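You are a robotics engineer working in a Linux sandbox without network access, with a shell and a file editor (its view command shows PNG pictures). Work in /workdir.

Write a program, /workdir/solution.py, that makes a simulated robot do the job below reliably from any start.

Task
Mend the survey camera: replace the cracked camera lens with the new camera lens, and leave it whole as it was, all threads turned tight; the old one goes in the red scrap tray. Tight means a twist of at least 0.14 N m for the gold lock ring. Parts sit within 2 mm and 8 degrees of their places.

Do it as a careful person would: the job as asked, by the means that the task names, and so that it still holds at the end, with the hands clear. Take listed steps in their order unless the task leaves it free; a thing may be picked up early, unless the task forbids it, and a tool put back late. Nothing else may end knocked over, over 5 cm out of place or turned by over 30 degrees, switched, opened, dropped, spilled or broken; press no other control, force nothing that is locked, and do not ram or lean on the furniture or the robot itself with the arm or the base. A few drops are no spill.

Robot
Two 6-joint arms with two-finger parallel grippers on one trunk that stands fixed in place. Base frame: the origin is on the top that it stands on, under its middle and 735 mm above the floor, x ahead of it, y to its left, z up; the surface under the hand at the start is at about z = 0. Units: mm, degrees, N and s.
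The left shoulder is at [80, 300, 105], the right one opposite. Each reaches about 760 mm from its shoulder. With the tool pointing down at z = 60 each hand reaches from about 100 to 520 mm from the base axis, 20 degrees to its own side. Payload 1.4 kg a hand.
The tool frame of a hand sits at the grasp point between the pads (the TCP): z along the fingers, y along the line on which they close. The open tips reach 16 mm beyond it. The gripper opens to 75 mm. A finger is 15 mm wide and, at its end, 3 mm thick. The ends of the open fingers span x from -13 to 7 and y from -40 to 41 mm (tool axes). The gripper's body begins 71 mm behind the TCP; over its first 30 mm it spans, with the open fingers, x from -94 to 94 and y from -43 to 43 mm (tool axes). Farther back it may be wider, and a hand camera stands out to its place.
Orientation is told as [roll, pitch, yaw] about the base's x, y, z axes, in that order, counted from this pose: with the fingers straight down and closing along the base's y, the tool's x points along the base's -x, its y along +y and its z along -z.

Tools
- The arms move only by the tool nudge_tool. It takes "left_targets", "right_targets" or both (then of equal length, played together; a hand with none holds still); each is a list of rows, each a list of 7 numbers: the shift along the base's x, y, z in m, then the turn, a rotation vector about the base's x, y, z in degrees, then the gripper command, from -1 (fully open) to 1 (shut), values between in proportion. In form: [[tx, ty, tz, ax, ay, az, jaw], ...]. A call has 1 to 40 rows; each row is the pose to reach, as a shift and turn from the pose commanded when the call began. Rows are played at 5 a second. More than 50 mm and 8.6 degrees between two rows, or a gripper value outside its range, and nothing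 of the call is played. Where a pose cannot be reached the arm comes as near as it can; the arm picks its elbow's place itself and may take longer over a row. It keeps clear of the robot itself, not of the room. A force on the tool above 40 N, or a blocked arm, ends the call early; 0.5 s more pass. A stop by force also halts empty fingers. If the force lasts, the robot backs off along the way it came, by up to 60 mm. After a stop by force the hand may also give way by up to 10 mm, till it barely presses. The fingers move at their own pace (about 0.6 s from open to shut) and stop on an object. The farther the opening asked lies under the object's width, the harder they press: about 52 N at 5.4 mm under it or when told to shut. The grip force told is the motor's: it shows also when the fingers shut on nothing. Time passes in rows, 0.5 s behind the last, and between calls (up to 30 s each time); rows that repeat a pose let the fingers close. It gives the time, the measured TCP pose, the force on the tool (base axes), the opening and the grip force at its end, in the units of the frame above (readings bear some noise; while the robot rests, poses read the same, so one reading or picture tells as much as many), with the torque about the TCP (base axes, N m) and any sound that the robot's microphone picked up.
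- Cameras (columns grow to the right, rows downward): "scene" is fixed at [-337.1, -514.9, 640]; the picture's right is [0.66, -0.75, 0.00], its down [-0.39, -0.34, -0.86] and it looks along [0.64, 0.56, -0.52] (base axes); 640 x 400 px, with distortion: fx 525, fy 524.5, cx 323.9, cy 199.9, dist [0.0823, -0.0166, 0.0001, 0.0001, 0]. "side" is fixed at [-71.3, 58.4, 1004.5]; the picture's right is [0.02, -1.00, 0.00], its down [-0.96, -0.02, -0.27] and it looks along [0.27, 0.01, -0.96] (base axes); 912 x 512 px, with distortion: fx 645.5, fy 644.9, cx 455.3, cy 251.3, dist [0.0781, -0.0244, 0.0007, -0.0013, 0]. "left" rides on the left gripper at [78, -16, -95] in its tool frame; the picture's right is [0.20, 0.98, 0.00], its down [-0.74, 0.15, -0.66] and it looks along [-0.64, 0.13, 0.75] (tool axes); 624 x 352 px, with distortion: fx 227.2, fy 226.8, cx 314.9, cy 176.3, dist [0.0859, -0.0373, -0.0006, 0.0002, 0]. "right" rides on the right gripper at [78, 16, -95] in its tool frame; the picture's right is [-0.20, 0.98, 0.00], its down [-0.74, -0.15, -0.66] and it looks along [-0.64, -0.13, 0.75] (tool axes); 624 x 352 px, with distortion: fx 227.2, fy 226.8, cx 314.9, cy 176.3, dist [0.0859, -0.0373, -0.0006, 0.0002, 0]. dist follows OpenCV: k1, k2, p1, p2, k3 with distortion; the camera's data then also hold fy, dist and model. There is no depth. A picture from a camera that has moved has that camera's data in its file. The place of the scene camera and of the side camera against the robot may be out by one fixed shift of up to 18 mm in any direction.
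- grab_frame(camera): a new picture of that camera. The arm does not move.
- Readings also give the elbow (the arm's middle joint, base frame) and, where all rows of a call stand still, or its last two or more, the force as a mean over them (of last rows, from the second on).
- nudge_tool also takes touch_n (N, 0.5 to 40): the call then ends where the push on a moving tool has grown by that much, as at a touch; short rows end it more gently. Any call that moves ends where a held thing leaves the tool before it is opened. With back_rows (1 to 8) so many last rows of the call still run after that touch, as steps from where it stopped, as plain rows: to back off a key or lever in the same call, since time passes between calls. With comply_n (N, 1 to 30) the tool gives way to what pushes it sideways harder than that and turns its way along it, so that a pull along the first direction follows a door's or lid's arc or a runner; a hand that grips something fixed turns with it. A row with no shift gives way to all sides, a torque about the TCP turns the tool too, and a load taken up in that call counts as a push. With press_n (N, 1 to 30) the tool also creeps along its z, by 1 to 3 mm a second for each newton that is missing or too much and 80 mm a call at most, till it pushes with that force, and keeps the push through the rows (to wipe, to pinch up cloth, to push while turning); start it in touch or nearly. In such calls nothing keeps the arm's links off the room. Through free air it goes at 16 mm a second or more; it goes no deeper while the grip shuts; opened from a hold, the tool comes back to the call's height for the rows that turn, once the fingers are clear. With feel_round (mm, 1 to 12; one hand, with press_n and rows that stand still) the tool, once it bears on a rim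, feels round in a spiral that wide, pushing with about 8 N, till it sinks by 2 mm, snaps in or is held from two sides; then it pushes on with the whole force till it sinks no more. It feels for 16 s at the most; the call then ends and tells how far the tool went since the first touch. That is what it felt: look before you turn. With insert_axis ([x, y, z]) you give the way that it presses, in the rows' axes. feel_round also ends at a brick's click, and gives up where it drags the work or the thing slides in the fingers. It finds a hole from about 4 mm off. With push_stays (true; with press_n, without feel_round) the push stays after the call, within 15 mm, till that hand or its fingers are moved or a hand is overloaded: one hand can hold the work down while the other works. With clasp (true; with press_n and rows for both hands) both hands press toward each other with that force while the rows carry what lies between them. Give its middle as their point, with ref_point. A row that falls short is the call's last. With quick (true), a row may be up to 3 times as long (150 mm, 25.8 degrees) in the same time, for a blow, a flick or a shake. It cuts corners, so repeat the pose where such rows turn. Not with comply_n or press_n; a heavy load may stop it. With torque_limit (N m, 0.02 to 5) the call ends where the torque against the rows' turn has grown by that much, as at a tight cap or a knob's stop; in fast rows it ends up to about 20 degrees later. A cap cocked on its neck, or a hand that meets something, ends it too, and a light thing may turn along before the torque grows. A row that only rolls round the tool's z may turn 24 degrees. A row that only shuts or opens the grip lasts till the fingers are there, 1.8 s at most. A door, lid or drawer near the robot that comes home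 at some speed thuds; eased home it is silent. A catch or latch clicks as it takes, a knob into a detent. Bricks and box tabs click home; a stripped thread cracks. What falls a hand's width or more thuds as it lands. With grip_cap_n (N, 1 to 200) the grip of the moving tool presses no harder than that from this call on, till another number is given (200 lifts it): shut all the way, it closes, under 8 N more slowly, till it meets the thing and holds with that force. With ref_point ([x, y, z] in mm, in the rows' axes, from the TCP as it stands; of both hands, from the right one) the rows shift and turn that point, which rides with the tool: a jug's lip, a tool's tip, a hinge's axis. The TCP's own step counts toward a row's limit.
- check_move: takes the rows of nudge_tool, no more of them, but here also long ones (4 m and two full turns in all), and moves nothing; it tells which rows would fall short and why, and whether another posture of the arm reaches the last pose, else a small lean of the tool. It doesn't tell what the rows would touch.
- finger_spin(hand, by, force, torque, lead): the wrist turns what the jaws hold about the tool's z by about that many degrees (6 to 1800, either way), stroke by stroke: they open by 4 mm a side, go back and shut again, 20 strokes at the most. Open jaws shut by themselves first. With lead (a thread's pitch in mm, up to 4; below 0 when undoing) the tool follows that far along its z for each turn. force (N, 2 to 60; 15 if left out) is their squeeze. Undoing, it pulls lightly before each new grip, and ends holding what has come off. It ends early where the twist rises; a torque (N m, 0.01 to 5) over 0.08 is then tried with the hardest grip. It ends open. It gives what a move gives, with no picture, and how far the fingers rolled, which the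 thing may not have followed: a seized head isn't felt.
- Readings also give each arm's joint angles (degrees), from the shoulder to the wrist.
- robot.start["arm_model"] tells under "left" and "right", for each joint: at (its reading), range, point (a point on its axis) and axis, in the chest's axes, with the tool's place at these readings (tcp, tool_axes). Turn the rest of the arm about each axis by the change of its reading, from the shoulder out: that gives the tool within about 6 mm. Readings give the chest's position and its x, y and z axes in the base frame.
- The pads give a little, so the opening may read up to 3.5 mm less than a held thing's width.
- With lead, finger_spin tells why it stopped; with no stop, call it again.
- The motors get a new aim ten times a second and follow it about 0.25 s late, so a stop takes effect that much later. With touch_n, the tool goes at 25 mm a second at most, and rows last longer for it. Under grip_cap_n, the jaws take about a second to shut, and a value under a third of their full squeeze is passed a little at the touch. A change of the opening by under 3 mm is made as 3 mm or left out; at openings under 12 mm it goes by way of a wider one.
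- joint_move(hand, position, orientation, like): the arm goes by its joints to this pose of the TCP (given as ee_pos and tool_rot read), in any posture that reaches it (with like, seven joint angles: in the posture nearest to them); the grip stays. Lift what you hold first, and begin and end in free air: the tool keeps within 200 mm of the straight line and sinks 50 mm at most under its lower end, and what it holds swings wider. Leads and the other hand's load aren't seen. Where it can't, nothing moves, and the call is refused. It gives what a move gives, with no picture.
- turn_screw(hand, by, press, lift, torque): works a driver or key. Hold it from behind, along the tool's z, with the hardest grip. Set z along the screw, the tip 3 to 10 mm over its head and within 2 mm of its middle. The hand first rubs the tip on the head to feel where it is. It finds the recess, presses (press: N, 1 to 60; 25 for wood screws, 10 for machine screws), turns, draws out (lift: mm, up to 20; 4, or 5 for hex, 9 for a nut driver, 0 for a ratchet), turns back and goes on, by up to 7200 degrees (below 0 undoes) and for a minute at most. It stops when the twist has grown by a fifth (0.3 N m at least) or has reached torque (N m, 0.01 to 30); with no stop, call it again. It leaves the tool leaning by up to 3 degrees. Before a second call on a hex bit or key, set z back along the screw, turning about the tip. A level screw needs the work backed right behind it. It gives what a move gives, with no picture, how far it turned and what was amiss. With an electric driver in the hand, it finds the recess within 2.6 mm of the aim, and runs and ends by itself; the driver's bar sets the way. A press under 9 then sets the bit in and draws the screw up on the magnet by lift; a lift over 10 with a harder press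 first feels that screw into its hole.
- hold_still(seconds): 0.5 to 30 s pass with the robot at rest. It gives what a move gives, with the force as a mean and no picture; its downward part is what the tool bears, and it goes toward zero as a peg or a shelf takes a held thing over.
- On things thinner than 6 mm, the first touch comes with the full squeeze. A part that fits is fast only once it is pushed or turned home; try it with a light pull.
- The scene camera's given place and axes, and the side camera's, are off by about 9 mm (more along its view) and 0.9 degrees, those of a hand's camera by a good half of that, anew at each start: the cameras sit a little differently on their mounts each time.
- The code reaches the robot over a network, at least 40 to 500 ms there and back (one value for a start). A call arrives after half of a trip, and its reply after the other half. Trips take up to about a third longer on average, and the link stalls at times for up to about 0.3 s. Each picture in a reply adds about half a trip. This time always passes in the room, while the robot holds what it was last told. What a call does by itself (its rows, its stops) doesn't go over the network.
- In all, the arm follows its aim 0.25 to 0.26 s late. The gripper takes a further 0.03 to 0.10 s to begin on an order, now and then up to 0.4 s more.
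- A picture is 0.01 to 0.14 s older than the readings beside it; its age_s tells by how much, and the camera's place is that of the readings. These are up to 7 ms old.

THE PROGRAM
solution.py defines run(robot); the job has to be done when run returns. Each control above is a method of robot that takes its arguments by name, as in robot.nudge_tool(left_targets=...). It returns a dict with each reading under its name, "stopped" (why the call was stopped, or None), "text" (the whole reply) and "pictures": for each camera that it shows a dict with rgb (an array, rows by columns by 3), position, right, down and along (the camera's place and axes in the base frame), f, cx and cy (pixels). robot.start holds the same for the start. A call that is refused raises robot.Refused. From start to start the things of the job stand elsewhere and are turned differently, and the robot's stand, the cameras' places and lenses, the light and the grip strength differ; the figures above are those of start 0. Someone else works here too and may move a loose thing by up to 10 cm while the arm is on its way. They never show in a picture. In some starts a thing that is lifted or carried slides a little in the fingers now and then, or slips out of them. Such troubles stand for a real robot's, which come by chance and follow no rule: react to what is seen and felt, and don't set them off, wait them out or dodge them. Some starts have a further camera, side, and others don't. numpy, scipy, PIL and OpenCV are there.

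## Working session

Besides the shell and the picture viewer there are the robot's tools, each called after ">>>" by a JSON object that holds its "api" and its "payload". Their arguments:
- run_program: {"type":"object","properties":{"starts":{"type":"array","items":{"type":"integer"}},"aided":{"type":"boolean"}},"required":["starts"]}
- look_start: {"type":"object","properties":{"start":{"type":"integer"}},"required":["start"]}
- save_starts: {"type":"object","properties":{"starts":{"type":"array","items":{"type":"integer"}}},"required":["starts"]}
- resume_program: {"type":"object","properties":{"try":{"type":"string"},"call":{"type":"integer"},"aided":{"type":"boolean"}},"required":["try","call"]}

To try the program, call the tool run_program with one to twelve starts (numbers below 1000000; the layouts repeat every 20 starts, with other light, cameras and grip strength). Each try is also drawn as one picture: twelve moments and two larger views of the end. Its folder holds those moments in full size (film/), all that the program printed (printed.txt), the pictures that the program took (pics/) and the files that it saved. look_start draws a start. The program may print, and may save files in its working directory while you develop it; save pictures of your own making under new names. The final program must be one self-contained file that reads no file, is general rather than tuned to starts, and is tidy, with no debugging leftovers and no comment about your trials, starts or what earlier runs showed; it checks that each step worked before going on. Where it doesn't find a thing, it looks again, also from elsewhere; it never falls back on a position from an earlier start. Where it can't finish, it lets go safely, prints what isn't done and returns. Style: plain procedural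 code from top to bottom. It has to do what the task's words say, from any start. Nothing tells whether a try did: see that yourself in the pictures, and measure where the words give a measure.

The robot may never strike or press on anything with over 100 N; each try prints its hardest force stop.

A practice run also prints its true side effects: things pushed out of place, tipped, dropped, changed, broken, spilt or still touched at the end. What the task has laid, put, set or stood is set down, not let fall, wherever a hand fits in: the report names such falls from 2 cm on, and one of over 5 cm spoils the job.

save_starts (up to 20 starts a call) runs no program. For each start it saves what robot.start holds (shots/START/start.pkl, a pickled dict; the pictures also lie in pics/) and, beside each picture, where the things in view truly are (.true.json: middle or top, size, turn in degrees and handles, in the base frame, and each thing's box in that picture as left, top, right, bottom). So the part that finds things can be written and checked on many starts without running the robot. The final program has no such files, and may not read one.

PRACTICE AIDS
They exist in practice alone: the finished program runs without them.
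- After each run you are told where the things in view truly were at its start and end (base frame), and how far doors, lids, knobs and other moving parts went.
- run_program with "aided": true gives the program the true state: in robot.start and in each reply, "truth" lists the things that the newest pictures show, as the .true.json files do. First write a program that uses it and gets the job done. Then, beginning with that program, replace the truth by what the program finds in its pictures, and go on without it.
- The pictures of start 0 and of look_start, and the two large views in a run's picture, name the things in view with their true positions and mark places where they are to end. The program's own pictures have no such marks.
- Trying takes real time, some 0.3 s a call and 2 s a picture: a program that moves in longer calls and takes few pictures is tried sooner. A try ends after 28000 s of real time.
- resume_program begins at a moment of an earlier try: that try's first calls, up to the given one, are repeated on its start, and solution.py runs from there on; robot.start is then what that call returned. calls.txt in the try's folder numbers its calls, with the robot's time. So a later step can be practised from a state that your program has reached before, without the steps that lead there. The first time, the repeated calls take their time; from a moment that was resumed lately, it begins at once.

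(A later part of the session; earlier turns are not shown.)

```bash
cd /workdir; cat src/30_fit.py
```

```text
# ---------------------------------------------------------------- how loose things rest
# A thing's kind is its sort and its tilt. Its pose is that of a level frame under its waist; its top tilts toward x.

SOLIDS = {"ring": [drum(RING_RADIUS, 0, RING_TOP)],
          "lens": [drum(SPIGOT_RADIUS, 0, FLANGE_FOOT), drum(FLANGE_RADIUS, FLANGE_FOOT, FLANGE_TOP),
                   drum(LENS_RADIUS, FLANGE_TOP, LENS_TOP)]}
WAISTS = {"ring": RING_TOP / 2, "lens": (FLANGE_FOOT + FLANGE_TOP) / 2}
# The tilts at which a thing rests by itself, and those to try where it has something to lean on.
STABLE = {"ring": (0, 90, 180), "lens": (0, 75, 103, 180)}
LEANING = {"ring": (22, 45, 68, 112, 135, 158), "lens": (25, 55, 89, 128, 155)}


def sort_of(name):
    return name.split()[-1]


def kind_of(name):
    return sort_of(name), state["tilts"].get(name, 0)


def fallen(name):
    return kind_of(name)[1] > 0


def leaning(sort, tilt):
    return tilt not in STABLE.get(sort, (0,))


def pointing(sort, tilt):
    """Whether a kind's outline changes with its yaw."""
    return sort == "tray" or 0 < tilt < 180


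def rest(sort, tilt):
    """A thing's own frame in its level one."""
    pose = frame(turn=(0, tilt, 0)) @ frame((0, 0, -WAISTS[sort]))
    return raised(pose, -apply(pose, np.vstack(SOLIDS[sort]))[:, 2].min())


def waist(sort, tilt):
    return apply(rest(sort, tilt), (0, 0, WAISTS[sort]))


def solids_of(name, pose):
    return [apply(pose @ rest(*kind_of(name)), solid) for solid in SOLIDS[sort_of(name)]]


# ---------------------------------------------------------------- outlines of the things
# An outline is a list of (colour mix, points, tangents, solids that may hide them), in the thing's own frame.
# Seen from outside, the mix is higher to the left of each tangent.

def facing(edge, eye, sign, least=0.0):
    """The part of a level, counter-clockwise edge on the eye's side (sign 1) or on the far side (sign -1)."""
    points, tangents = edge
    ways = (eye - points)[:, :2]
    keep = sign * np.sum(ways * tangents[:, 1::-1] * [1, -1], axis=1) > least * norm(ways, axis=1)
    return points[keep], tangents[keep]


def flanks(radius, low, high, eye, count):
    """The two straight edges of an upright cylinder's silhouette."""
    bearing = np.arctan2(eye[1], eye[0])
    half = np.arccos(radius / max(np.hypot(eye[0], eye[1]), radius + 1e-3))
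    ends = [(radius * np.cos(bearing + s * half), radius * np.sin(bearing + s * half)) for s in (1, -1)]
    return joined([line((*ends[0], low), (*ends[0], high), count), line((*ends[1], high), (*ends[1], low), count)])


def finger_outline(gap):
    edges = []
    for side in (1, -1):
        corners = [(7.3, 20.26, -42), (7.05, 7.52, -10.8), (6.82, 2.87, 16.37), (6.82, 0, 16.37),
                   (-6.33, 0, 15.92), (-50.43, 2.27, -35)]
        corners = [(x, side * (y + gap / 2), z) for x, y, z in corners]
        for a, b, count, inset in zip(corners, corners[1:], (12, 12, 3, 5, 16), (0.1, 0.12, 0.3, 0.2, 0.06)):
            edges.append(line(a, b, count, inset) if side > 0 else line(b, a, count, inset))
    return [("-light", *joined(edges), [])]


def hand_solids(gap):
    """The fingers and the gripper's body, in the tool's frame."""
    tip = [(7, 0, 16.5), (7, 3, 16.5), (-6.5, 0, 16), (-6.5, 3, 16), (7, 0, -11), (7, 7.7, -11), (-30, 0, -11)]
    root = [(7, 0, -11), (7, 7.7, -11), (-30, 0, -11), (8, 0, -72), (8, 33, -72), (-80, 0, -72), (8, 24, -48)]
    fingers = [(np.array(part) + [0, gap / 2, 0]) * [1, side, 1] for part in (tip, root) for side in (1, -1)]
    return fingers + [lattice((-90, 10), (-60, 60), (-68, -85))]


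def lens_outline(eye):
    return [("blue", *facing(circle(GLASS_RADIUS, LENS_TOP - 2.1, 60), eye, -1), []),
            ("blue", *facing(circle(GLASS_RADIUS, LENS_TOP, 60), eye, 1), []),
            ("-light", *facing(circle(LENS_RADIUS, LENS_TOP, 60), eye, -1), []),
            ("-light", *flanks(LENS_RADIUS, FLANGE_TOP + 2, LENS_TOP, eye, 8), []),
            ("-light", *facing(circle(FLANGE_RADIUS, FLANGE_TOP, 60), eye, 1, 0.4), [])]


def free_lens_outline(eye):
    flange = drum(FLANGE_RADIUS, FLANGE_FOOT, FLANGE_TOP)
    return lens_outline(eye) + [("light", *facing(circle(FLANGE_RADIUS, FLANGE_FOOT, 72), eye, 1, 0.55), []),
                                ("-light", *facing(circle(SPIGOT_RADIUS, 0, 72), eye, 1), [flange])]


def ring_outline(eye):
    top, lens = circle(RING_RADIUS, RING_TOP, 80), drum(LENS_RADIUS, RING_TOP, LENS_SEAT + LENS_TOP - RING_SEAT)
    return [("gold", *facing(top, eye, -1), [lens]),
            ("red", *facing(top, eye, 1), []),
            ("gold", *facing(circle(RING_RADIUS - 0.5, 0, 80), eye, 1), []),
            ("gold", *flanks(RING_RADIUS, 0, RING_TOP, eye, 5), [])]


def free_ring_outline(eye):
    bore = facing(circle(BORE_RADIUS, RING_TOP, 60), eye, 1)
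    return [(mix, points, tangents, []) for mix, points, tangents, _ in ring_outline(eye)] + [("-gold", *bore, [])]


def silhouette_end(radius, z, eye, side):
    """The curved edge of a cylinder's silhouette at its top (side 1) or foot (side -1), seen from anywhere."""
    over = np.sign(eye[2] - z)
    points, tangents = facing(circle(radius, z, 60), eye, -over * side)
    return points, over * tangents


def fallen_lens_outline(eye):
    band, flange = [circle(FLANGE_RADIUS, z, 60) for z in (FLANGE_FOOT, FLANGE_TOP)], drum(FLANGE_RADIUS, FLANGE_FOOT, FLANGE_TOP)
    barrel = joined([flanks(LENS_RADIUS, FLANGE_TOP + 2, LENS_TOP, eye, 10), silhouette_end(LENS_RADIUS, LENS_TOP, eye, 1)])
    spigot = joined([flanks(SPIGOT_RADIUS, 0, FLANGE_FOOT - 2, eye, 6), silhouette_end(SPIGOT_RADIUS, 0, eye, -1)])
    return [("-light", *barrel, [flange] * int(eye[2] < FLANGE_TOP)), ("-light", *spigot, [flange] * int(eye[2] > FLANGE_FOOT)),
            ("light", *facing(band[0], eye, 1, 0.6), []), ("-light", *facing(band[1], eye, 1, 0.6), [])]


def fallen_ring_outline(eye):
    """The ring's silhouette, and the edge of what can be seen through it."""
    ends = [silhouette_end(RING_RADIUS, z, eye, side) for z, side in ((RING_TOP, 1), (0, -1))]
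    openings = ((BORE_RADIUS + 0.2, RING_TOP), (BORE_RADIUS + 0.2, BORE_FOOT), (COLLAR_RADIUS, 0))
    points, tangents = joined([circle(radius, z, 60) for radius, z in openings])
    slopes = (points - eye)[:, :2] / ((points - eye)[:, 2:] + 1e-9)
    clear = np.all([norm(points[:, :2] + slopes * (z - points[:, 2:]), axis=1) < radius + 0.01 for radius, z in openings], axis=0)
    return [("gold tint", *joined(ends + [flanks(RING_RADIUS, 0, RING_TOP, eye, 8)]), []),
            ("-gold tint", points[clear], np.sign(eye[2]) * tangents[clear], [])]


def moved(outline, pose):
    """The outline of a thing that stands at a pose in another frame."""
    return lambda eye: [(mix, apply(pose, points), tangents @ pose[:3, :3].T, [apply(pose, solid) for solid in solids])
                        for mix, points, tangents, solids in outline(apply(inv(pose), eye))]


def collar_outline(eye):
    return [("-light", *circle(COLLAR_BORE, COLLAR_TOP, 60), []), ("light", *circle(COLLAR_RADIUS, COLLAR_TOP, 80), [])]


def tray_outline(eye):
    return [("red", *facing(rectangle(64.7, 49.6, TRAY_TOP, 4, 0.12), eye, -1), []),
            ("red", *facing(rectangle(63.8, 49.3, 0.5, 10, 0.12), eye, 1), [])]


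def vise_outline(eye):
    body = lattice((-33, 33), (-39, 39), (12, 58))
    tower = drum(RING_RADIUS + 1, 58, LENS_SEAT + LENS_TOP)
    jaws = [lattice((-30, 30), (y - 9, y + 9), (12, 44)) for y in (-49, 49)]
    screw = lattice((-16, 16), (-120, -58), (12, 44))
    return [("grey", *facing(rectangle(59.67, 99.67, 11.75, 5), eye, -1), [body, tower, screw] + jaws),
            ("grey", *facing(rectangle(59.9, 99.9, 0.3, 5), eye, 1), [screw]),
            ("light", *rectangle(29.3, 8.28, 44.2, 4, 0.15, 48.93), [body, tower]),
            ("light", *rectangle(29.3, 8.28, 44.2, 4, 0.15, -48.93), [body, tower])]


# ---------------------------------------------------------------- fitting outlines to a picture

def visible_edges(shot, pose, outline, solids=()):
    """Per colour mix: the unhidden points of an outline at this pose, their pixels and outward normals."""
    parts = []
    height, width = shot["hidden"].shape
    for mix, points, tangents, own in outline(apply(inv(pose), shot["pose"][:3, 3])):
        if len(points) == 0:
            continue
        pixels = project(shot, apply(pose, points))
        way = project(shot, apply(pose, points + 0.1 * tangents)) - pixels
        normals = way[:, ::-1] * [-1, 1] / (norm(way, axis=1, keepdims=True) + 1e-9)
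        mask = covered(shot, [apply(pose, solid) for solid in own] + list(solids))
        keep = (sample(mask, pixels, 1) == 0) & np.all((pixels > 4) & (pixels < [width - 5, height - 5]), axis=1)
        if keep.any():
            parts.append((mix, points[keep], pixels[keep], normals[keep]))
    return parts


def nearest_edges(image, pixels, normals, reach):
    """Along each normal, how far off the best falling edge lies, and its strength."""
    steps = span(reach + 1, 0.5)
    across = steps[None, :, None] * normals[:, None]
    profile = sum(sample(image, (pixels + k * normals[:, ::-1] * [-1, 1])[:, None] + across, np.nan) for k in (-1, 0, 1))
    fall = np.nan_to_num(profile[:, :-2] - profile[:, 2:]) / 3
    peak = (fall[:, 1:-1] >= fall[:, 2:]) & (fall[:, 1:-1] >= fall[:, :-2])
    score = np.where(peak, fall[:, 1:-1], 0) * np.exp(-0.5 * (steps[2:-2] / reach) ** 2)
    best, index = score.argmax(axis=1) + 1, np.arange(len(pixels))
    before, top, after = (fall[index, best + k] for k in (-1, 0, 1))
    fine = 0.25 * np.clip((before - after) / np.minimum(before - 2 * top + after, -1e-6), -1, 1)
    return steps[best + 1] + fine, np.where(score.max(axis=1) > 0, top, 0)


def edge_scores(shot, pose, outline, shifts, solids=()):
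    """How well an outline lies on edges under each of the shifts."""
    score = np.zeros(len(shifts))
    for mix, points, _, normals in visible_edges(shot, pose, outline, solids):
        image = cv2.GaussianBlur(channel(shot, mix), (0, 0), 1.0)
        pixels = project(shot, apply(pose, points)[None] + shifts[:, None])
        score += np.clip(sample(image, pixels - 1.5 * normals) - sample(image, pixels + 1.5 * normals), -20, 20).sum(axis=1)
    return score


def best_shift(shot, poses, outline, shifts, solids=()):
    """Of one or more poses under each of the shifts, the one where an outline lies best on edges."""
    poses = np.reshape(poses, (-1, 4, 4))
    scores = np.array([edge_scores(shot, pose, outline, shifts, solids) for pose in poses])
    pose, shift = np.unravel_index(scores.argmax(), scores.shape)
    return shifted(poses[pose], shifts[shift])


def fit(shot, guess, outline, leeway, solids=(), pivot=(0, 0, 0), reaches=(4, 2.5, 1.5)):
    """Fit an outline to the picture's edges; gives the pose and the share of the outline that lies on edges.

    leeway: how far the guess may be out, along and about the thing's own axes at the pivot (0 holds it).
    """
    leeway, pivot = np.array(leeway, float), np.array(pivot, float)
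    free = leeway > 0
    x, share = np.zeros(free.sum()), 0.0

    def placed(x):
        change = np.zeros(6)
        change[free] = x
        return guess @ frame(pivot + change[:3], change[3:]) @ frame(-pivot)

    for reach in reaches:
        parts = visible_edges(shot, placed(x), outline, solids)
        if sum(len(part[1]) for part in parts) < 15:
            return placed(x), 0.0
        points, pixels, normals = (np.vstack([part[k] for part in parts]) for k in (1, 2, 3))
        offset, strength = np.hstack([nearest_edges(channel(shot, part[0]), part[2], part[3], reach) for part in parts])
        hits, weight = pixels + normals * offset[:, None], np.clip((strength - 2) / 5, 0, 1)

        def misses(x):
            return np.sum((project(shot, apply(placed(x), points)) - hits) * normals, axis=1)

        def cost(x):
            miss = misses(x) / (0.25 * reach)
            return np.r_[weight * np.sign(miss) * np.sqrt(np.log1p(miss ** 2)), x / leeway[free]]

        x = least_squares(cost, x, max_nfev=25).x
        share = np.mean((np.abs(misses(x)) < 0.8) & (weight > 0.3))
    return placed(x), share
```

```bash
cd /workdir; cat src/40_arm.py
```

```text
# ---------------------------------------------------------------- the arms and where they truly are

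def begin(robot):
    state.clear()
    state.update(robot=robot, reply=robot.start, things={"trunk": np.eye(4)}, tilts={}, lost={}, held=None,
                 busy=None, refused=[], mat=np.zeros(MAP_SHAPE, bool), thread=0.0)
    chest = frame(robot.start["chest position"])
    chest[:3, :3] = np.transpose(robot.start["chest axes"])
    for hand in HANDS:
        model = robot.start["arm_model"][hand]
        joints = norm(model["axis"], axis=1) > 0.5
        at, axes, points, ranges = (np.array(model[key], float)[joints] for key in ("at", "axis", "point", "range"))
        ranges[2, 0] = max(ranges[2, 0], LEAST_ELBOW)
        tool = frame(model["tcp"])
        tool[:3, :3] = Rotation.from_matrix(np.transpose(model["tool_axes"])).as_matrix()
        state[hand] = {"joints": joints, "at": at, "axes": axes @ chest[:3, :3].T, "points": apply(chest, points),
                       "ranges": ranges, "tool": chest @ tool, "gap": FULL_GAP, "calibrated": False,
                       "mount": inv(read_pose(hand)) @ given_pose(robot.start["pictures"][hand]),
                       "seen at": np.zeros((0, 6)), "seen errors": np.zeros((0, 6)),
                       "joint error": np.zeros(6), "fixed error": np.zeros(6), "local errors": np.zeros((0, 6))}
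        state["things"][hand + " foot"] = frame((*state[hand]["points"][0, :2], 0))


def reading(hand, name):
    return np.array(state["reply"][hand + "_" + name], float)


def read_pose(hand):
    """The tool's pose as the motors tell it."""
    pose = frame(reading(hand, "ee_pos"))
    pose[:3, :3] = Rotation.from_euler("xyz", reading(hand, "tool_rot"), degrees=True).as_matrix()
    return pose @ DOWN


def joint_angles(hand):
    return reading(hand, "joint angles")[None, state[hand]["joints"]]


def chain(hand, angles):
    """Tool poses as they would be read at these joint angles, and their Jacobians."""
    arm = state[hand]
    poses, axes, points = np.tile(np.eye(4), (len(angles), 1, 1)), [], []
    for axis, point, turns in zip(arm["axes"], arm["points"], (angles - arm["at"]).T):
        axes.append(poses[:, :3, :3] @ axis)
        points.append(poses[:, :3, :3] @ point + poses[:, :3, 3])
        poses[:, :3, :3] = Rotation.from_rotvec(axes[-1] * turns[:, None], degrees=True).as_matrix() @ poses[:, :3, :3]
        poses[:, :3, 3] = points[-1] - poses[:, :3, :3] @ point
    poses = poses @ arm["tool"]
    columns = [np.c_[np.radians(np.cross(axis, poses[:, :3, 3] - point)), axis] for axis, point in zip(axes, points)]
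    return poses, np.stack(columns, -1)


def closeness(angles, others):
    return np.exp(-0.5 * np.sum((angles[:, None] - others) ** 2, axis=2) / 60 ** 2)


def errors_at(hand, angles, jacobians):
    """Shift and turn from the tool's reading to its true pose, at these joint angles."""
    arm = state[hand]
    return jacobians @ arm["joint error"] + arm["fixed error"] + closeness(angles, arm["seen at"]) @ arm["local errors"]


def learn(hand, tool):
    """Add a true pose of the tool to those seen before, and fit the arm's errors to them (a Gaussian process)."""
    arm = state[hand]
    angles = arm["seen at"] = np.vstack([arm["seen at"], joint_angles(hand)])[-40:]
    errors = arm["seen errors"] = np.vstack([arm["seen errors"], twists(tool, read_pose(hand))])[-40:]
    joint, fixed, noise, scale = 2.0, 30.0, 0.5, np.diag([1, 1, 1, 0.1, 0.1, 0.1])
    jacobians = chain(hand, angles)[1].reshape(-1, 6)
    kernel = joint * jacobians @ jacobians.T + np.kron(fixed + closeness(angles, angles) + noise * np.eye(len(angles)), scale)
    weights = np.linalg.solve(kernel, errors.ravel())
    arm["joint error"], arm["local errors"] = joint * jacobians.T @ weights, weights.reshape(-1, 6) @ scale
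    arm["fixed error"] = fixed * arm["local errors"].sum(axis=0) + noise * arm["local errors"][-1]


def tool_pose(hand):
    """The tool's true pose."""
    angles = joint_angles(hand)
    return twisted(read_pose(hand), errors_at(hand, angles, chain(hand, angles)[1]))[0]


def polar(hand, places):
    """Distance and bearing of places from the foot of an arm."""
    way = np.asarray(places)[..., :2] - state[hand]["points"][0, :2]
    return norm(way, axis=-1), np.degrees(np.arctan2(way[..., 1], way[..., 0]))


def solve(hand, poses):
    """For true tool poses: joint angles, degrees left to the nearest joint's end, and the poses as they would be read."""
    arm, poses = state[hand], np.array(poses)
    angles = np.tile(arm["at"], (len(poses), 1))
    angles[:, 0] = arm["axes"][0, 2] * polar(hand, poses[:, :3, 3])[1]
    for _ in range(16):
        reads, jacobians = chain(hand, angles)
        errors = errors_at(hand, angles, jacobians)
        misses = twists(poses, twisted(reads, errors))
        if np.abs(misses).max() < 0.05:
            break
        across = jacobians.transpose(0, 2, 1)
        steps = np.linalg.solve(across @ jacobians + 1e-3 * np.eye(6), across @ misses[..., None])[..., 0]
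        angles += steps / np.maximum(np.abs(steps).max(axis=1, keepdims=True) / 30, 1)
    room = np.minimum(angles - arm["ranges"][:, 0], arm["ranges"][:, 1] - angles).min(axis=1)
    return angles, room - 10 * norm(misses, axis=1), twisted(poses, -errors)


def calibrate(hand, picture):
    """Find how the hand's camera sits on its mount, from the open fingers in its picture."""
    arm, shot = state[hand], make_shot(picture, np.eye(4))
    fingers = finger_outline(reading(hand, "finger_gap"))
    tool = best_shift(shot, inv(arm["mount"]), lambda eye: fingers, lattice(span(12, 1), span(12, 1), span(26, 2)))
    tool, share = fit(shot, tool, lambda eye: fingers, (5, 5, 5, 0.4, 0.4, 0.4), pivot=arm["mount"][:3, 3])
    if share > 0.7:
        arm["mount"], arm["calibrated"] = inv(tool), True


def look(hand):
    """A picture from the hand's camera; the grid in it tells where the hand truly is, and where the mat is bare."""
    arm, picture = state[hand], state["robot"].grab_frame(camera=hand)["pictures"][hand]
    if not arm["calibrated"]:
        calibrate(hand, picture)
    tool = tool_pose(hand)
    shot = make_shot(picture, tool @ arm["mount"])
    shot["hidden"] = covered(shot, [apply(tool, solid) for solid in hand_solids(reading(hand, "finger_gap"))])
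    pose = pose_from_grid(shot, tool[:3, 3]) if arm["calibrated"] else None
    shot["sure"] = pose is not None
    if shot["sure"]:
        shot["pose"] = pose
        learn(hand, pose @ inv(arm["mount"]))
        state["mat"] |= bare(shot, MAP).reshape(MAP_SHAPE) & (norm(MAP - pose[:3, 3], axis=1) < 3 * pose[2, 3]).reshape(MAP_SHAPE)
    return shot


# ---------------------------------------------------------------- moving

def rows_for(hand, reads, start):
    changes = twists(reads, start) * [0.001, 0.001, 0.001, 1, 1, 1]
    for before, turn in zip(changes[:, 3:], changes[1:, 3:]):
        other_way = turn * (1 - 360 / (norm(turn) + 1e-9))
        if norm(other_way - before) < norm(turn - before) > 90:
            turn[:] = other_way
    return np.c_[changes, np.full(len(changes), 1 - 2 * state[hand]["gap"] / FULL_GAP)].tolist()


def move(hand, poses, step=25.0, turn_step=8.0, wait=1, **options):
    """Send the tool through true poses on straight lines; False where a torque limit ended it."""
    reads = [read_pose(hand)]
    for goal in solve(hand, poses)[2]:
        twist = twists(goal, reads[-1])
        count = int(np.ceil(max(norm(twist[0, :3]) / step, norm(twist[0, 3:]) / turn_step, 1)))
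        reads += list(twisted(reads[-1], twist * np.arange(1, count + 1)[:, None] / count))
    reads += reads[-1:] * wait
    for first in range(1, len(reads), 21):
        rows = rows_for(hand, reads[first:first + 21], reads[first - 1])
        state["reply"] = state["robot"].nudge_tool(**{hand + "_targets": rows}, **options)
        stopped = state["reply"]["stopped"]
        if stopped and "torque grew" in stopped:
            return False
        if stopped and "held thing" in stopped:
            raise Setback(stopped)
        if stopped or "leant on" in state["reply"]["text"]:
            state["refused"].append((hand, poses[-1]))
            raise Setback(stopped or "the arm touches something")
    return True


def settle(hand, goal):
    """Take up what the soft joints left short of the goal."""
    for _ in range(3):
        distance, angle = apart(goal, tool_pose(hand))
        if distance < 1.0 and angle < 0.8:
            return
        if distance > 25 or angle > 10:
            raise Setback("the hand fell short")
        move(hand, [goal])


def aloft(hand, pose):
    """The pose at travelling height, leaning outward as far as the arm needs, and its joint angles."""
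    top = raised(pose, max(TRAVEL_HEIGHT - pose[2, 3], 0))
    bearing = np.radians(polar(hand, top[:3, 3])[1])
    leans = np.arange(0, 50, 4)
    options = twisted(top, leans[:, None] * [0, 0, 0, np.sin(bearing), -np.cos(bearing), 0])
    angles, room, _ = solve(hand, options)
    best = np.argmax(np.minimum(room, 4) - 0.01 * leans)
    return options[best], angles[best]


def drawn_in(hand, pose, radius):
    """The pose, moved toward the arm's foot until it lies within a radius."""
    distance, bearing = polar(hand, pose[:3, 3])
    return shifted(pose, apply(upright((0, 0, 0), bearing), (min(radius - distance, 0), 0, 0)))


def route(hand, goal):
    """Poses that lead up, over and down to the goal; the arm draws in on the way where it would come near things."""
    start, heights, options = tool_pose(hand), height_map(), []
    for radius in (600, 280, 240, 200):
        stops = [start, drawn_in(hand, start, radius), drawn_in(hand, goal, radius), goal]
        stops = [aloft(hand, pose)[1] for pose in stops]
        legs = [np.linspace(a, b, int(np.abs(b - a).max() / 6 + 1.9))[1:] for a, b in zip(stops, stops[1:])]
        angles = np.vstack(stops[:1] + legs)
        reads, jacobians = chain(hand, angles)
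        poses = twisted(reads, errors_at(hand, angles, jacobians))
        options.append((crowding(raised(poses, -25), heights, FULL_GAP).sum() + len(poses), [*poses, goal]))
    return min(options, key=lambda option: option[0])[1]


def can_reach(hand, goal):
    """Whether the way to a pose is clear of things, and the robot says that it can go it."""
    make_way(hand)
    poses = route(hand, goal)
    near = crowding(np.array(poses[:-1]), height_map(), FULL_GAP)
    if near.max() > max(near[0], near[-1]) + 30:
        return False
    rows = rows_for(hand, solve(hand, poses[:-2:3] + poses[-2:])[2], read_pose(hand))
    return "fall short" not in state["robot"].check_move(**{hand + "_targets": rows})["text"]


def grip_pose(place, yaw, lean=0.0, depth=0.0):
    """The tool over a place that lies depth beyond its TCP; it leans about the line on which the fingers close."""
    return upright(place, yaw) @ frame(turn=(0, -lean, 0)) @ DOWN @ frame((0, 0, -depth))


def park(hand):
    foot = state[hand]["points"][0]
    side = upright((*foot[:2], TRAVEL_HEIGHT), 35 * np.sign(foot[1]))
    move(hand, route(hand, side @ grip_pose((220, 0, 0), 0, 8)))
    state["busy"] = None


def make_way(hand):
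    if state["busy"] not in (None, hand):
        park(state["busy"])
    state["busy"] = hand


def travel(hand, goal):
    """Bring a hand to travelling height over the goal, with the other one out of its way."""
    make_way(hand)
    goal = aloft(hand, goal)[0]
    move(hand, route(hand, goal))
    distance, angle = apart(goal, tool_pose(hand))
    if distance > 25 or angle > 10:
        raise Setback("the hand fell short")


def set_gap(hand, gap, rise=0.0, **options):
    state[hand]["gap"] = gap
    move(hand, [raised(tool_pose(hand), rise)], wait=3, **options)
```

```bash
cd /workdir; cat src/50_room.py
```

```text
# ---------------------------------------------------------------- what stands where

CELL = 4.0
MAP_X, MAP_Y = np.arange(-100, 760, CELL), np.arange(-700, 700, CELL)
MAP, MAP_SHAPE = lattice(MAP_X, MAP_Y, [0]), (len(MAP_X), len(MAP_Y))

# Per sort of thing, the boxes that it fills: x from, x to, y from, y to, top.
BOXES = {"trunk": [(-100, 30, -35, 35, 400)],
         "foot": [(-45, 45, -45, 45, 140)],
         "leaflet": [(-100 + 12 * step, 100, -216, 216, 20 * step + 15) for step in range(14)],
         "vise": [(-60, 60, -100, 100, PLATE_TOP), (-33, 48, -39, 39, 60), (-30, 30, -58, 58, 45), (-22, 22, -122, -58, 46),
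                  (-21, 21, -21, 21, COLLAR_TOP)],
         "tray": [(-65, 65, -50, 50, TRAY_FLOOR), (-66, -61, -50, 50, TRAY_TOP), (61, 66, -50, 50, TRAY_TOP),
                  (-65, 65, -51, -46, TRAY_TOP), (-65, 65, 46, 51, TRAY_TOP)]}


def boxes_of(name):
    if sort_of(name) in BOXES:
        return BOXES[sort_of(name)]
    points = np.vstack(solids_of(name, np.eye(4)))
    low, high = points.min(axis=0), points.max(axis=0)
    return [(low[0], high[0], low[1], high[1], high[2])]


def known_heights(without=None):
    heights = np.zeros(len(MAP), np.float32)
    for name, pose in state["things"].items():
        near = np.nonzero(np.abs(MAP - pose[:3, 3])[:, :2].max(axis=1) < 250)[0]
        x, y, _ = apply(inv(upright(pose[:3, 3], yaw_of(pose))), MAP[near]).T
        for x0, x1, y0, y1, top in boxes_of(name) * (name != without):
            inside = near[(x >= x0) & (x <= x1) & (y >= y0) & (y <= y1)]
            heights[inside] = np.maximum(heights[inside], pose[2, 3] + top)
    return heights.reshape(MAP_SHAPE)


def depth_in(mask):
    return CELL * cv2.distanceTransform(mask.astype(np.uint8), cv2.DIST_L2, 5)


def height_map():
    """How high things may stand: known ones by their boxes, all else that is no bare mat as a steep hill."""
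    known = known_heights()
    return np.maximum(known, np.minimum(1.7 * depth_in(~state["mat"] & (known == 0)), 280))


def on_map(image, points):
    return sample(image, (np.asarray(points)[..., 1::-1] - [MAP_Y[0], MAP_X[0]]) / CELL)


def patches(shot, colour, z):
    """Middle and sides of each patch of a colour, taken to lie at height z."""
    red, green, blue = cv2.split(cv2.GaussianBlur(shot["rgb"], (0, 0), 0.8))
    mask = {"blue": (blue > 1.3 * green) & (blue > 1.5 * red) & (blue > 40),
            "gold": (red > 1.5 * blue) & (green > 1.3 * blue) & (red < 1.6 * green) & (red > 50),
            "red": (red > 1.7 * green) & (red > 1.7 * blue) & (red > 50),
            "dark": np.maximum(red, green) < 0.3 * np.percentile(green, 80)}[colour]
    mask = cv2.morphologyEx((mask & (shot["hidden"] == 0)).astype(np.uint8), cv2.MORPH_CLOSE, np.ones((7, 7), np.uint8))
    found = []
    for contour in cv2.findContours(mask, cv2.RETR_EXTERNAL, cv2.CHAIN_APPROX_NONE)[0]:
        if cv2.contourArea(contour) > 12:
            middle, sides, _ = cv2.minAreaRect(np.float32(on_level(shot["pose"], rays(shot, contour[:, 0]), z)))
            if norm(middle - shot["pose"][:2, 3]) < 3 * shot["pose"][2, 3]:
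                found.append((np.array(middle), np.sort(sides)))
    return found


def in_tray(pose):
    return "tray" in state["things"] and np.all(np.abs(apply(inv(state["things"]["tray"]), pose[:3, 3])[:2]) < (56, 41))


def hand_points(gap):
    """Points on the lower side of the fingers, the gripper's body, the camera and the wrist, in the tool's frame."""
    edges = [((7, 3, 16), (7, 20, -42)), ((7, 0, 16), (7, 0, -42)), ((-6.5, 3, 16), (-50, 14, -35)), ((-6.5, 0, 16), (-50, 2, -35)),
             ((-50, 14, -35), (-94, 20, -54)), ((-50, 2, -35), (-94, 2, -54))]
    finger = joined([line(*edge, 9, 0) for edge in edges])[0] + [0, gap / 2, 0]
    body, camera = lattice(span(82, 20.5) - 12, span(66, 22), [-71]), lattice([96], span(44, 22), [-103])
    wrist = np.vstack([circle(105, -140, 24)[0], circle(75, -140, 16)[0]]) + [-43, 0, 0]
    return np.vstack([finger, finger * [1, -1, 1], body, camera, wrist])


def reach_costs(hand, poses):
    """How near each tool pose lies to the ends of the arm's reach; infinite beyond them."""
    angles, room, _ = solve(hand, poses)
    cramped = np.maximum(190 - polar(hand, poses[:, :3, 3])[0], 0)
    costs = np.where(room > 5, np.maximum(16 - room, 0) + 0.03 * np.abs(angles[:, 5]) + 0.3 * cramped, np.inf)
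    for other, pose in state["refused"]:
        twist = twists(poses, pose)
        there = (other == hand) & (norm(twist[:, :3], axis=1) < 15)
        costs[there] += np.where(norm(twist[there, 3:], axis=1) < 12, np.inf, 10)
    return costs


def crowding(poses, heights, gap):
    """How near the hand comes to things at each tool pose."""
    points = hand_points(gap) @ poses[:, :3, :3].transpose(0, 2, 1) + poses[:, None, :3, 3]
    tops = on_map(cv2.dilate(heights, np.ones((5, 5), np.uint8)), points)
    return 3 * np.maximum((tops + 10 - points[..., 2]) * (tops > 2), 0).max(axis=1)


def confirmed(hand, pose):
    """Ask the robot whether a hand can go to a pose; a refused pose is not planned again."""
    if can_reach(hand, pose):
        return True
    state["refused"].append((hand, pose))
    return False


def view(place, other=None):
    """A picture of a place from above, from another side than the other picture; None if no hand gets there."""
    options, z = lattice(YAWS[::2], (0, 12, 24), (0, 50, 100)), min(on_map(known_heights(), place), COLLAR_TOP)
    poses = np.array([upright((*place[:2], 0), yaw) @ grip_pose((-back, 0, z), 0, lean, (TRAVEL_HEIGHT - z) / np.cos(np.radians(lean)))
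                      for yaw, lean, back in options])
    costs = crowding(poses, height_map(), FULL_GAP)
    costs = np.where(costs < 15, costs + options @ (0, 0.2, 0.15), np.inf)
    if other:
        side = np.degrees(np.arctan2(*(place[:2] - other["pose"][:2, 3])[::-1]))
        costs += 0.3 * np.maximum(80 - np.abs(wrap(options[:, 0] - side)), 0)
    for _ in range(4):
        totals = np.array([costs + reach_costs(hand, poses) + 5 * (hand != state["busy"]) for hand in HANDS])
        if state["held"]:
            totals[HANDS.index(state["held"]["hand"]) - 1] = np.inf
        hand, best = np.unravel_index(totals.argmin(), totals.shape)
        if totals.min() < 70 and confirmed(HANDS[hand], poses[best]):
            travel(HANDS[hand], poses[best])
            return look(HANDS[hand])
    return None


# ---------------------------------------------------------------- finding things

# Per sort of thing: its colour, the height and width of that colour, its outline, and where the mat shows round it.
LOOKS = {"tray": ("red", 22, 120, tray_outline, 95),
         "vise": ("gold", 82, 52, moved(ring_outline, frame((0, 0, RING_SEAT))), 125),
         "lens": ("blue", 37, 25, free_lens_outline, 32),
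         "ring": ("gold", 10, 52, free_ring_outline, 38)}
# Per sort of thing on the mount: its outline and the height at which it rests loose.
MOUNTED = {"lens": (lens_outline, LENS_SEAT), "ring": (ring_outline, RING_LOOSE)}


def looks_of(sort, tilt):
    if not tilt:
        return LOOKS[sort]
    colour, width, outline = ("dark", 40, fallen_lens_outline) if sort == "lens" else ("gold", 48, fallen_ring_outline)
    return colour, waist(sort, tilt)[2] + 2, width, moved(outline, rest(sort, tilt)), 38


def outline_at(pose, kind):
    return MOUNTED[kind[0]][0] if pose[2, 3] > TRAY_TOP else looks_of(*kind)[3]


def floors_for(name, kind, place):
    """The heights on which a lost thing may rest in a certain way at a place: mat, tray's floor or vise's plate."""
    heights = known_heights(name).ravel()
    under, around = (heights[norm(MAP[:, :2] - place, axis=1) < reach] for reach in (10, 26))
    if not len(under) or under.min() > TRAY_TOP or leaning(*kind) and np.ptp(around) < 6:
        return []
    return [floor for floor in np.unique(around if leaning(*kind) else under) if floor <= PLATE_TOP]


def fit_kind(shot, pose, kind, leeway):
    """Fit a thing on the table; gives its pose, its kind and the share on edges. A leaning one's tilt is fitted too."""
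    if not leaning(*kind):
        pose, share = fit(shot, pose, looks_of(*kind)[3], (leeway, leeway, 0, 0, 0, 8 * pointing(*kind)), carried_solids())
        return pose, kind, share
    for _ in range(2):
        fitted, share = fit(shot, pose, looks_of(*kind)[3], (leeway, leeway, 1, 0, 8, 8), carried_solids(), waist(*kind))
        own = fitted @ rest(*kind)
        pose = upright((*apply(fitted, waist(*kind))[:2], pose[2, 3]), np.degrees(np.arctan2(own[1, 2], own[0, 2])))
        kind = kind[0], tilt_of(own)
    return pose, kind, share


def in_sight(shot, pose, z, width):
    """Whether all of a thing lies in the picture, clear of the hand."""
    return sample(shot["hidden"], project(shot, apply(pose, circle(width / 2, z)[0])), 1).mean() < 0.1


def flat_tilt(shot, pose):
    """Which way up a ring lies, from the height at which its narrow bore lets one see through."""
    low, high = (np.mean([sample(channel(shot, "gold"), project(shot, apply(pose, circle(radius, z)[0]))) for radius in (10, 12, 14)])
                 for z in (1, RING_TOP - 1))
    return 180 if high > low else 0


def sightings_as(name, kind, shot):
    """Where a picture shows a thing as one kind: how well, at what pose and as what kind."""
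    colour, z, width, outline, around = looks_of(*kind)
    shifts = lattice(span(0.36 * width, width / 40), span(0.36 * width, width / 40), [0])
    sectors = [range(0, 180, 5)] if name == "tray" else np.arange(0, 360, 15).reshape(4, -1) if pointing(*kind) else [[0]]
    lost = name in state["lost"] and kind[0] in SOLIDS
    middles = [middle for middle, sides in patches(shot, colour, z) if sides[0] > 0.3 * width and sides[1] < 2 * width]
    places = [(*middle, floor) for middle in middles for floor in (floors_for(name, kind, middle) if lost else [0])]
    for place, yaws in product(places, sectors):
        pose = best_shift(shot, [upright(place, yaw) for yaw in yaws], outline, shifts, carried_solids())
        pose, fitted, share = fit_kind(shot, pose, kind, 4)
        if lost and not in_sight(shot, pose, z, width) or kind in (("ring", 0), ("ring", 180)) and kind[1] != flat_tilt(shot, pose):
            continue
        free = bare(shot, apply(pose, circle(around, 0)[0]) * [1, 1, 0]).mean()
        if share > 0.55 if place[2] else share > 0.6 and free > 0.2 and share + free / 2 > 0.85:
            yield share + free / 2 - beside(pose, shot["pose"]) / 1000 - 0.1 * leaning(*kind), pose, fitted


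def sightings(name, shot):
    """Where a picture shows a thing. A lens or ring that has been lost may rest in any way, or on the mount."""
    sort, things = sort_of(name), state["things"]
    lost = name in state["lost"] and sort in SOLIDS
    tilts = STABLE[sort] + LEANING[sort] if lost else [0]
    found = [sighting for tilt in tilts for sighting in sightings_as(name, (sort, tilt), shot)]
    if lost:
        outline, seat = MOUNTED[sort]
        pose = best_shift(shot, raised(things["vise"], seat), outline, lattice(span(2, 1), span(2, 1), np.arange(6)))
        pose, share = fit(shot, pose, outline, (2, 2, 3, 0, 0, 0))
        if share > 0.55 and on_vise(pose) and in_sight(shot, pose, *LOOKS[sort][1:3]):
            found.append((share + 0.5, pose, (sort, 0)))
    others = [pose for other, pose in things.items() if other != name and sort_of(other) == sort]
    return [(score, upright(pose[:3, 3], mark_yaw(shot, pose)[0]) if kind == ("lens", 0) else pose, kind)
            for score, pose, kind in found if all(beside(pose, other) > 25 for other in others)]


def best_of(found):
    return max(found, key=lambda sighting: sighting[0])


def note_best(name, found):
    if found:
        _, state["things"][name], (_, state["tilts"][name]) = best_of(found)
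    return bool(found)


def borne_out(found, shot):
    """The sightings that another picture bears out, each with the share of its outline there added to its score."""
    shares = [fit(shot, pose, outline_at(pose, kind), (1.5, 1.5, 1, 0, 0, 0), carried_solids(), reaches=(3, 1.5))[1]
              for _, pose, kind in found]
    return [(score + share, pose, kind) for (score, pose, kind), share in zip(found, shares) if share > 0.3]


def find(name):
    """Look for a thing at one place after the other, from where it last was, and check it from a second side."""
    if name in state["things"]:
        return
    last = state["lost"].get(name, frame((300, 0, 0)))[:2, 3]
    places = np.vstack([last + lattice(span(110, 110), span(130, 130)), lattice((90, 240, 390, 540), span(480, 160))])
    for place in places[np.argsort(norm(places - last, axis=1))]:
        first = view(place)
        found = sightings(name, first) if first else []
        second = view(best_of(found)[1][:2, 3], first) if found else None
        if second:
            found = borne_out(found, second) + borne_out(sightings(name, second), first)
        if note_best(name, found):
            return
    raise Failed(f"the {name} was not found")


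def forget(name):
    state["lost"][name] = state["things"].pop(name)


def find_leaflet():
    """The standing leaflet, from its footprint on the mat."""
    around, best = span(240, CELL), 0.3
    for yaw in span(45, 2.5):
        x, y, _ = apply(upright((0, 0, 0), -yaw), lattice(around, around, [0])).T
        inside = (np.abs(x) < 92) & (np.abs(y) < 210)
        edging = (x > -116) & (x < 0) & (np.abs(y) < 230) & ~inside
        kernel = (edging / edging.sum() - 6 * inside / inside.sum()).reshape(len(around), -1)
        scores = cv2.filter2D(np.float32(state["mat"]), -1, kernel, borderType=cv2.BORDER_CONSTANT)
        if scores.max() > best:
            best, state["things"]["leaflet"] = scores.max(), upright(MAP[scores.argmax()], yaw)


def survey():
    """Look over the table with both hands, and find all that the job needs."""
    shots = []
    for hand in HANDS:
        foot = state[hand]["points"][0]
        inward = -np.sign(foot[1])
        for bearing, yaw in ((-8, 0), (28, 8), (58, 25)):
            travel(hand, upright((*foot[:2], TRAVEL_HEIGHT), inward * bearing) @ grip_pose((215, 0, 0), inward * yaw))
            shots.append(look(hand))
        if not len(state[hand]["seen at"]):
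            raise Failed(f"the {hand} hand's camera could not be placed")
    find_leaflet()
    for name in ("vise", "tray", "new lens"):
        note_best(name, [found for shot in shots if shot["sure"] for found in sightings(name, shot)])
        find(name)


def on_vise(pose):
    return beside(pose, state["things"]["vise"]) < 8


def held_pose():
    return tool_pose(state["held"]["hand"]) @ state["held"]["grip"]


def carried_solids():
    return solids_of(state["held"]["name"], held_pose()) if state["held"] else []


def refit(name, shot, reach=5.0, rise=0.0):
    """Measure a thing anew near where it was; rise: how far its height may have changed."""
    pose, kind = state["things"][name], kind_of(name)
    mounted, outline = on_vise(pose), outline_at(pose, kind)
    poses = [pose @ upright((0, 0, 0), yaw) for yaw in span(20 * pointing(*kind), 10)]
    pose = best_shift(shot, poses, outline, lattice(span(reach, 1), span(reach, 1), span(rise, 1)), carried_solids())
    if mounted:
        pose, share = fit(shot, pose, outline, (3, 3, rise, 0, 0, 0), carried_solids())
    else:
        pose, kind, share = fit_kind(shot, pose, kind, 3)
    if share < (0.3 if pose[2, 3] > 2 or fallen(name) else 0.5):
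        if not mounted:
            forget(name)
        raise Setback(f"the {name} is not where it was")
    state["things"][name], state["tilts"][name] = pose, kind[1]
    return pose


def mark_yaw(shot, pose):
    """The bearing of the red mark on a lens's rim, and how clearly it stands out."""
    rims = np.array([circle(radius, LENS_TOP, 360)[0] for radius in (12.9, 13.4, 13.9)])
    red = sample(channel(shot, "red"), project(shot, apply(pose, rims))).mean(axis=0)
    red -= np.median(red)
    peak, around = red.argmax(), np.arange(-15, 16)
    weight = np.maximum(red[(peak + around) % 360] - 0.4 * red[peak], 0)
    return yaw_of(pose) + peak + around @ weight / max(weight.sum(), 1e-6), red[peak]


def measure_vise():
    """From above: the axis of the camera's mount, and the way that its key slot points (the vise's -x)."""
    things = state["things"]
    find("vise")
    ring = raised(things["vise"], RING_SEAT)
    shot, share = view(ring[:3, 3]), 0.0
    if shot:
        ring = best_shift(shot, ring, ring_outline, lattice(span(8, 1), span(8, 1), [0]))
        ring, share = fit(shot, ring, ring_outline, (3, 3, 0, 0, 0, 0))
    if share < 0.55:
        forget("vise")
        raise Setback("the camera in its vise could not be measured")
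    axis = ring[:3, 3] * (1, 1, 0)
    pose = best_shift(shot, [upright(axis, yaw) for yaw in range(-90, 90, 2)], vise_outline, lattice(span(2, 2), span(2, 2), [0]))
    yaw = yaw_of(fit(shot, pose, vise_outline, (2, 2, 0, 0, 0, 3))[0])
    if abs(wrap(mark_yaw(shot, upright(axis + (0, 0, LENS_SEAT)))[0] - yaw)) < 90:
        yaw += 180
    things["vise"] = upright(axis, yaw)
    things["ring"], things["old lens"] = upright(axis + (0, 0, RING_SEAT)), upright(axis + (0, 0, LENS_SEAT), yaw + 180)


def free_spots(count):
    """Places with bare mat all round, well within an arm's reach and near the vise."""
    places = lattice(np.arange(100, 480, 20), span(480, 20), [0])
    room = on_map(depth_in(state["mat"] & (known_heights() == 0)), places)
    reach = np.array([polar(hand, places)[0] for hand in HANDS])
    scores = 2 * np.minimum(room, 90) - 0.3 * norm(places - state["things"]["vise"][:3, 3], axis=1) - np.abs(reach - 270).min(axis=0)
    scores[room < 45] = -np.inf
    spots = []
    if not np.isfinite(scores.max()):
        raise Failed("there is no free spot on the mat")
    while len(spots) < count and np.isfinite(scores.max()):
        spots.append(places[scores.argmax()])
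        scores[norm(places - spots[-1], axis=1) < 90] = -np.inf
    return spots
```

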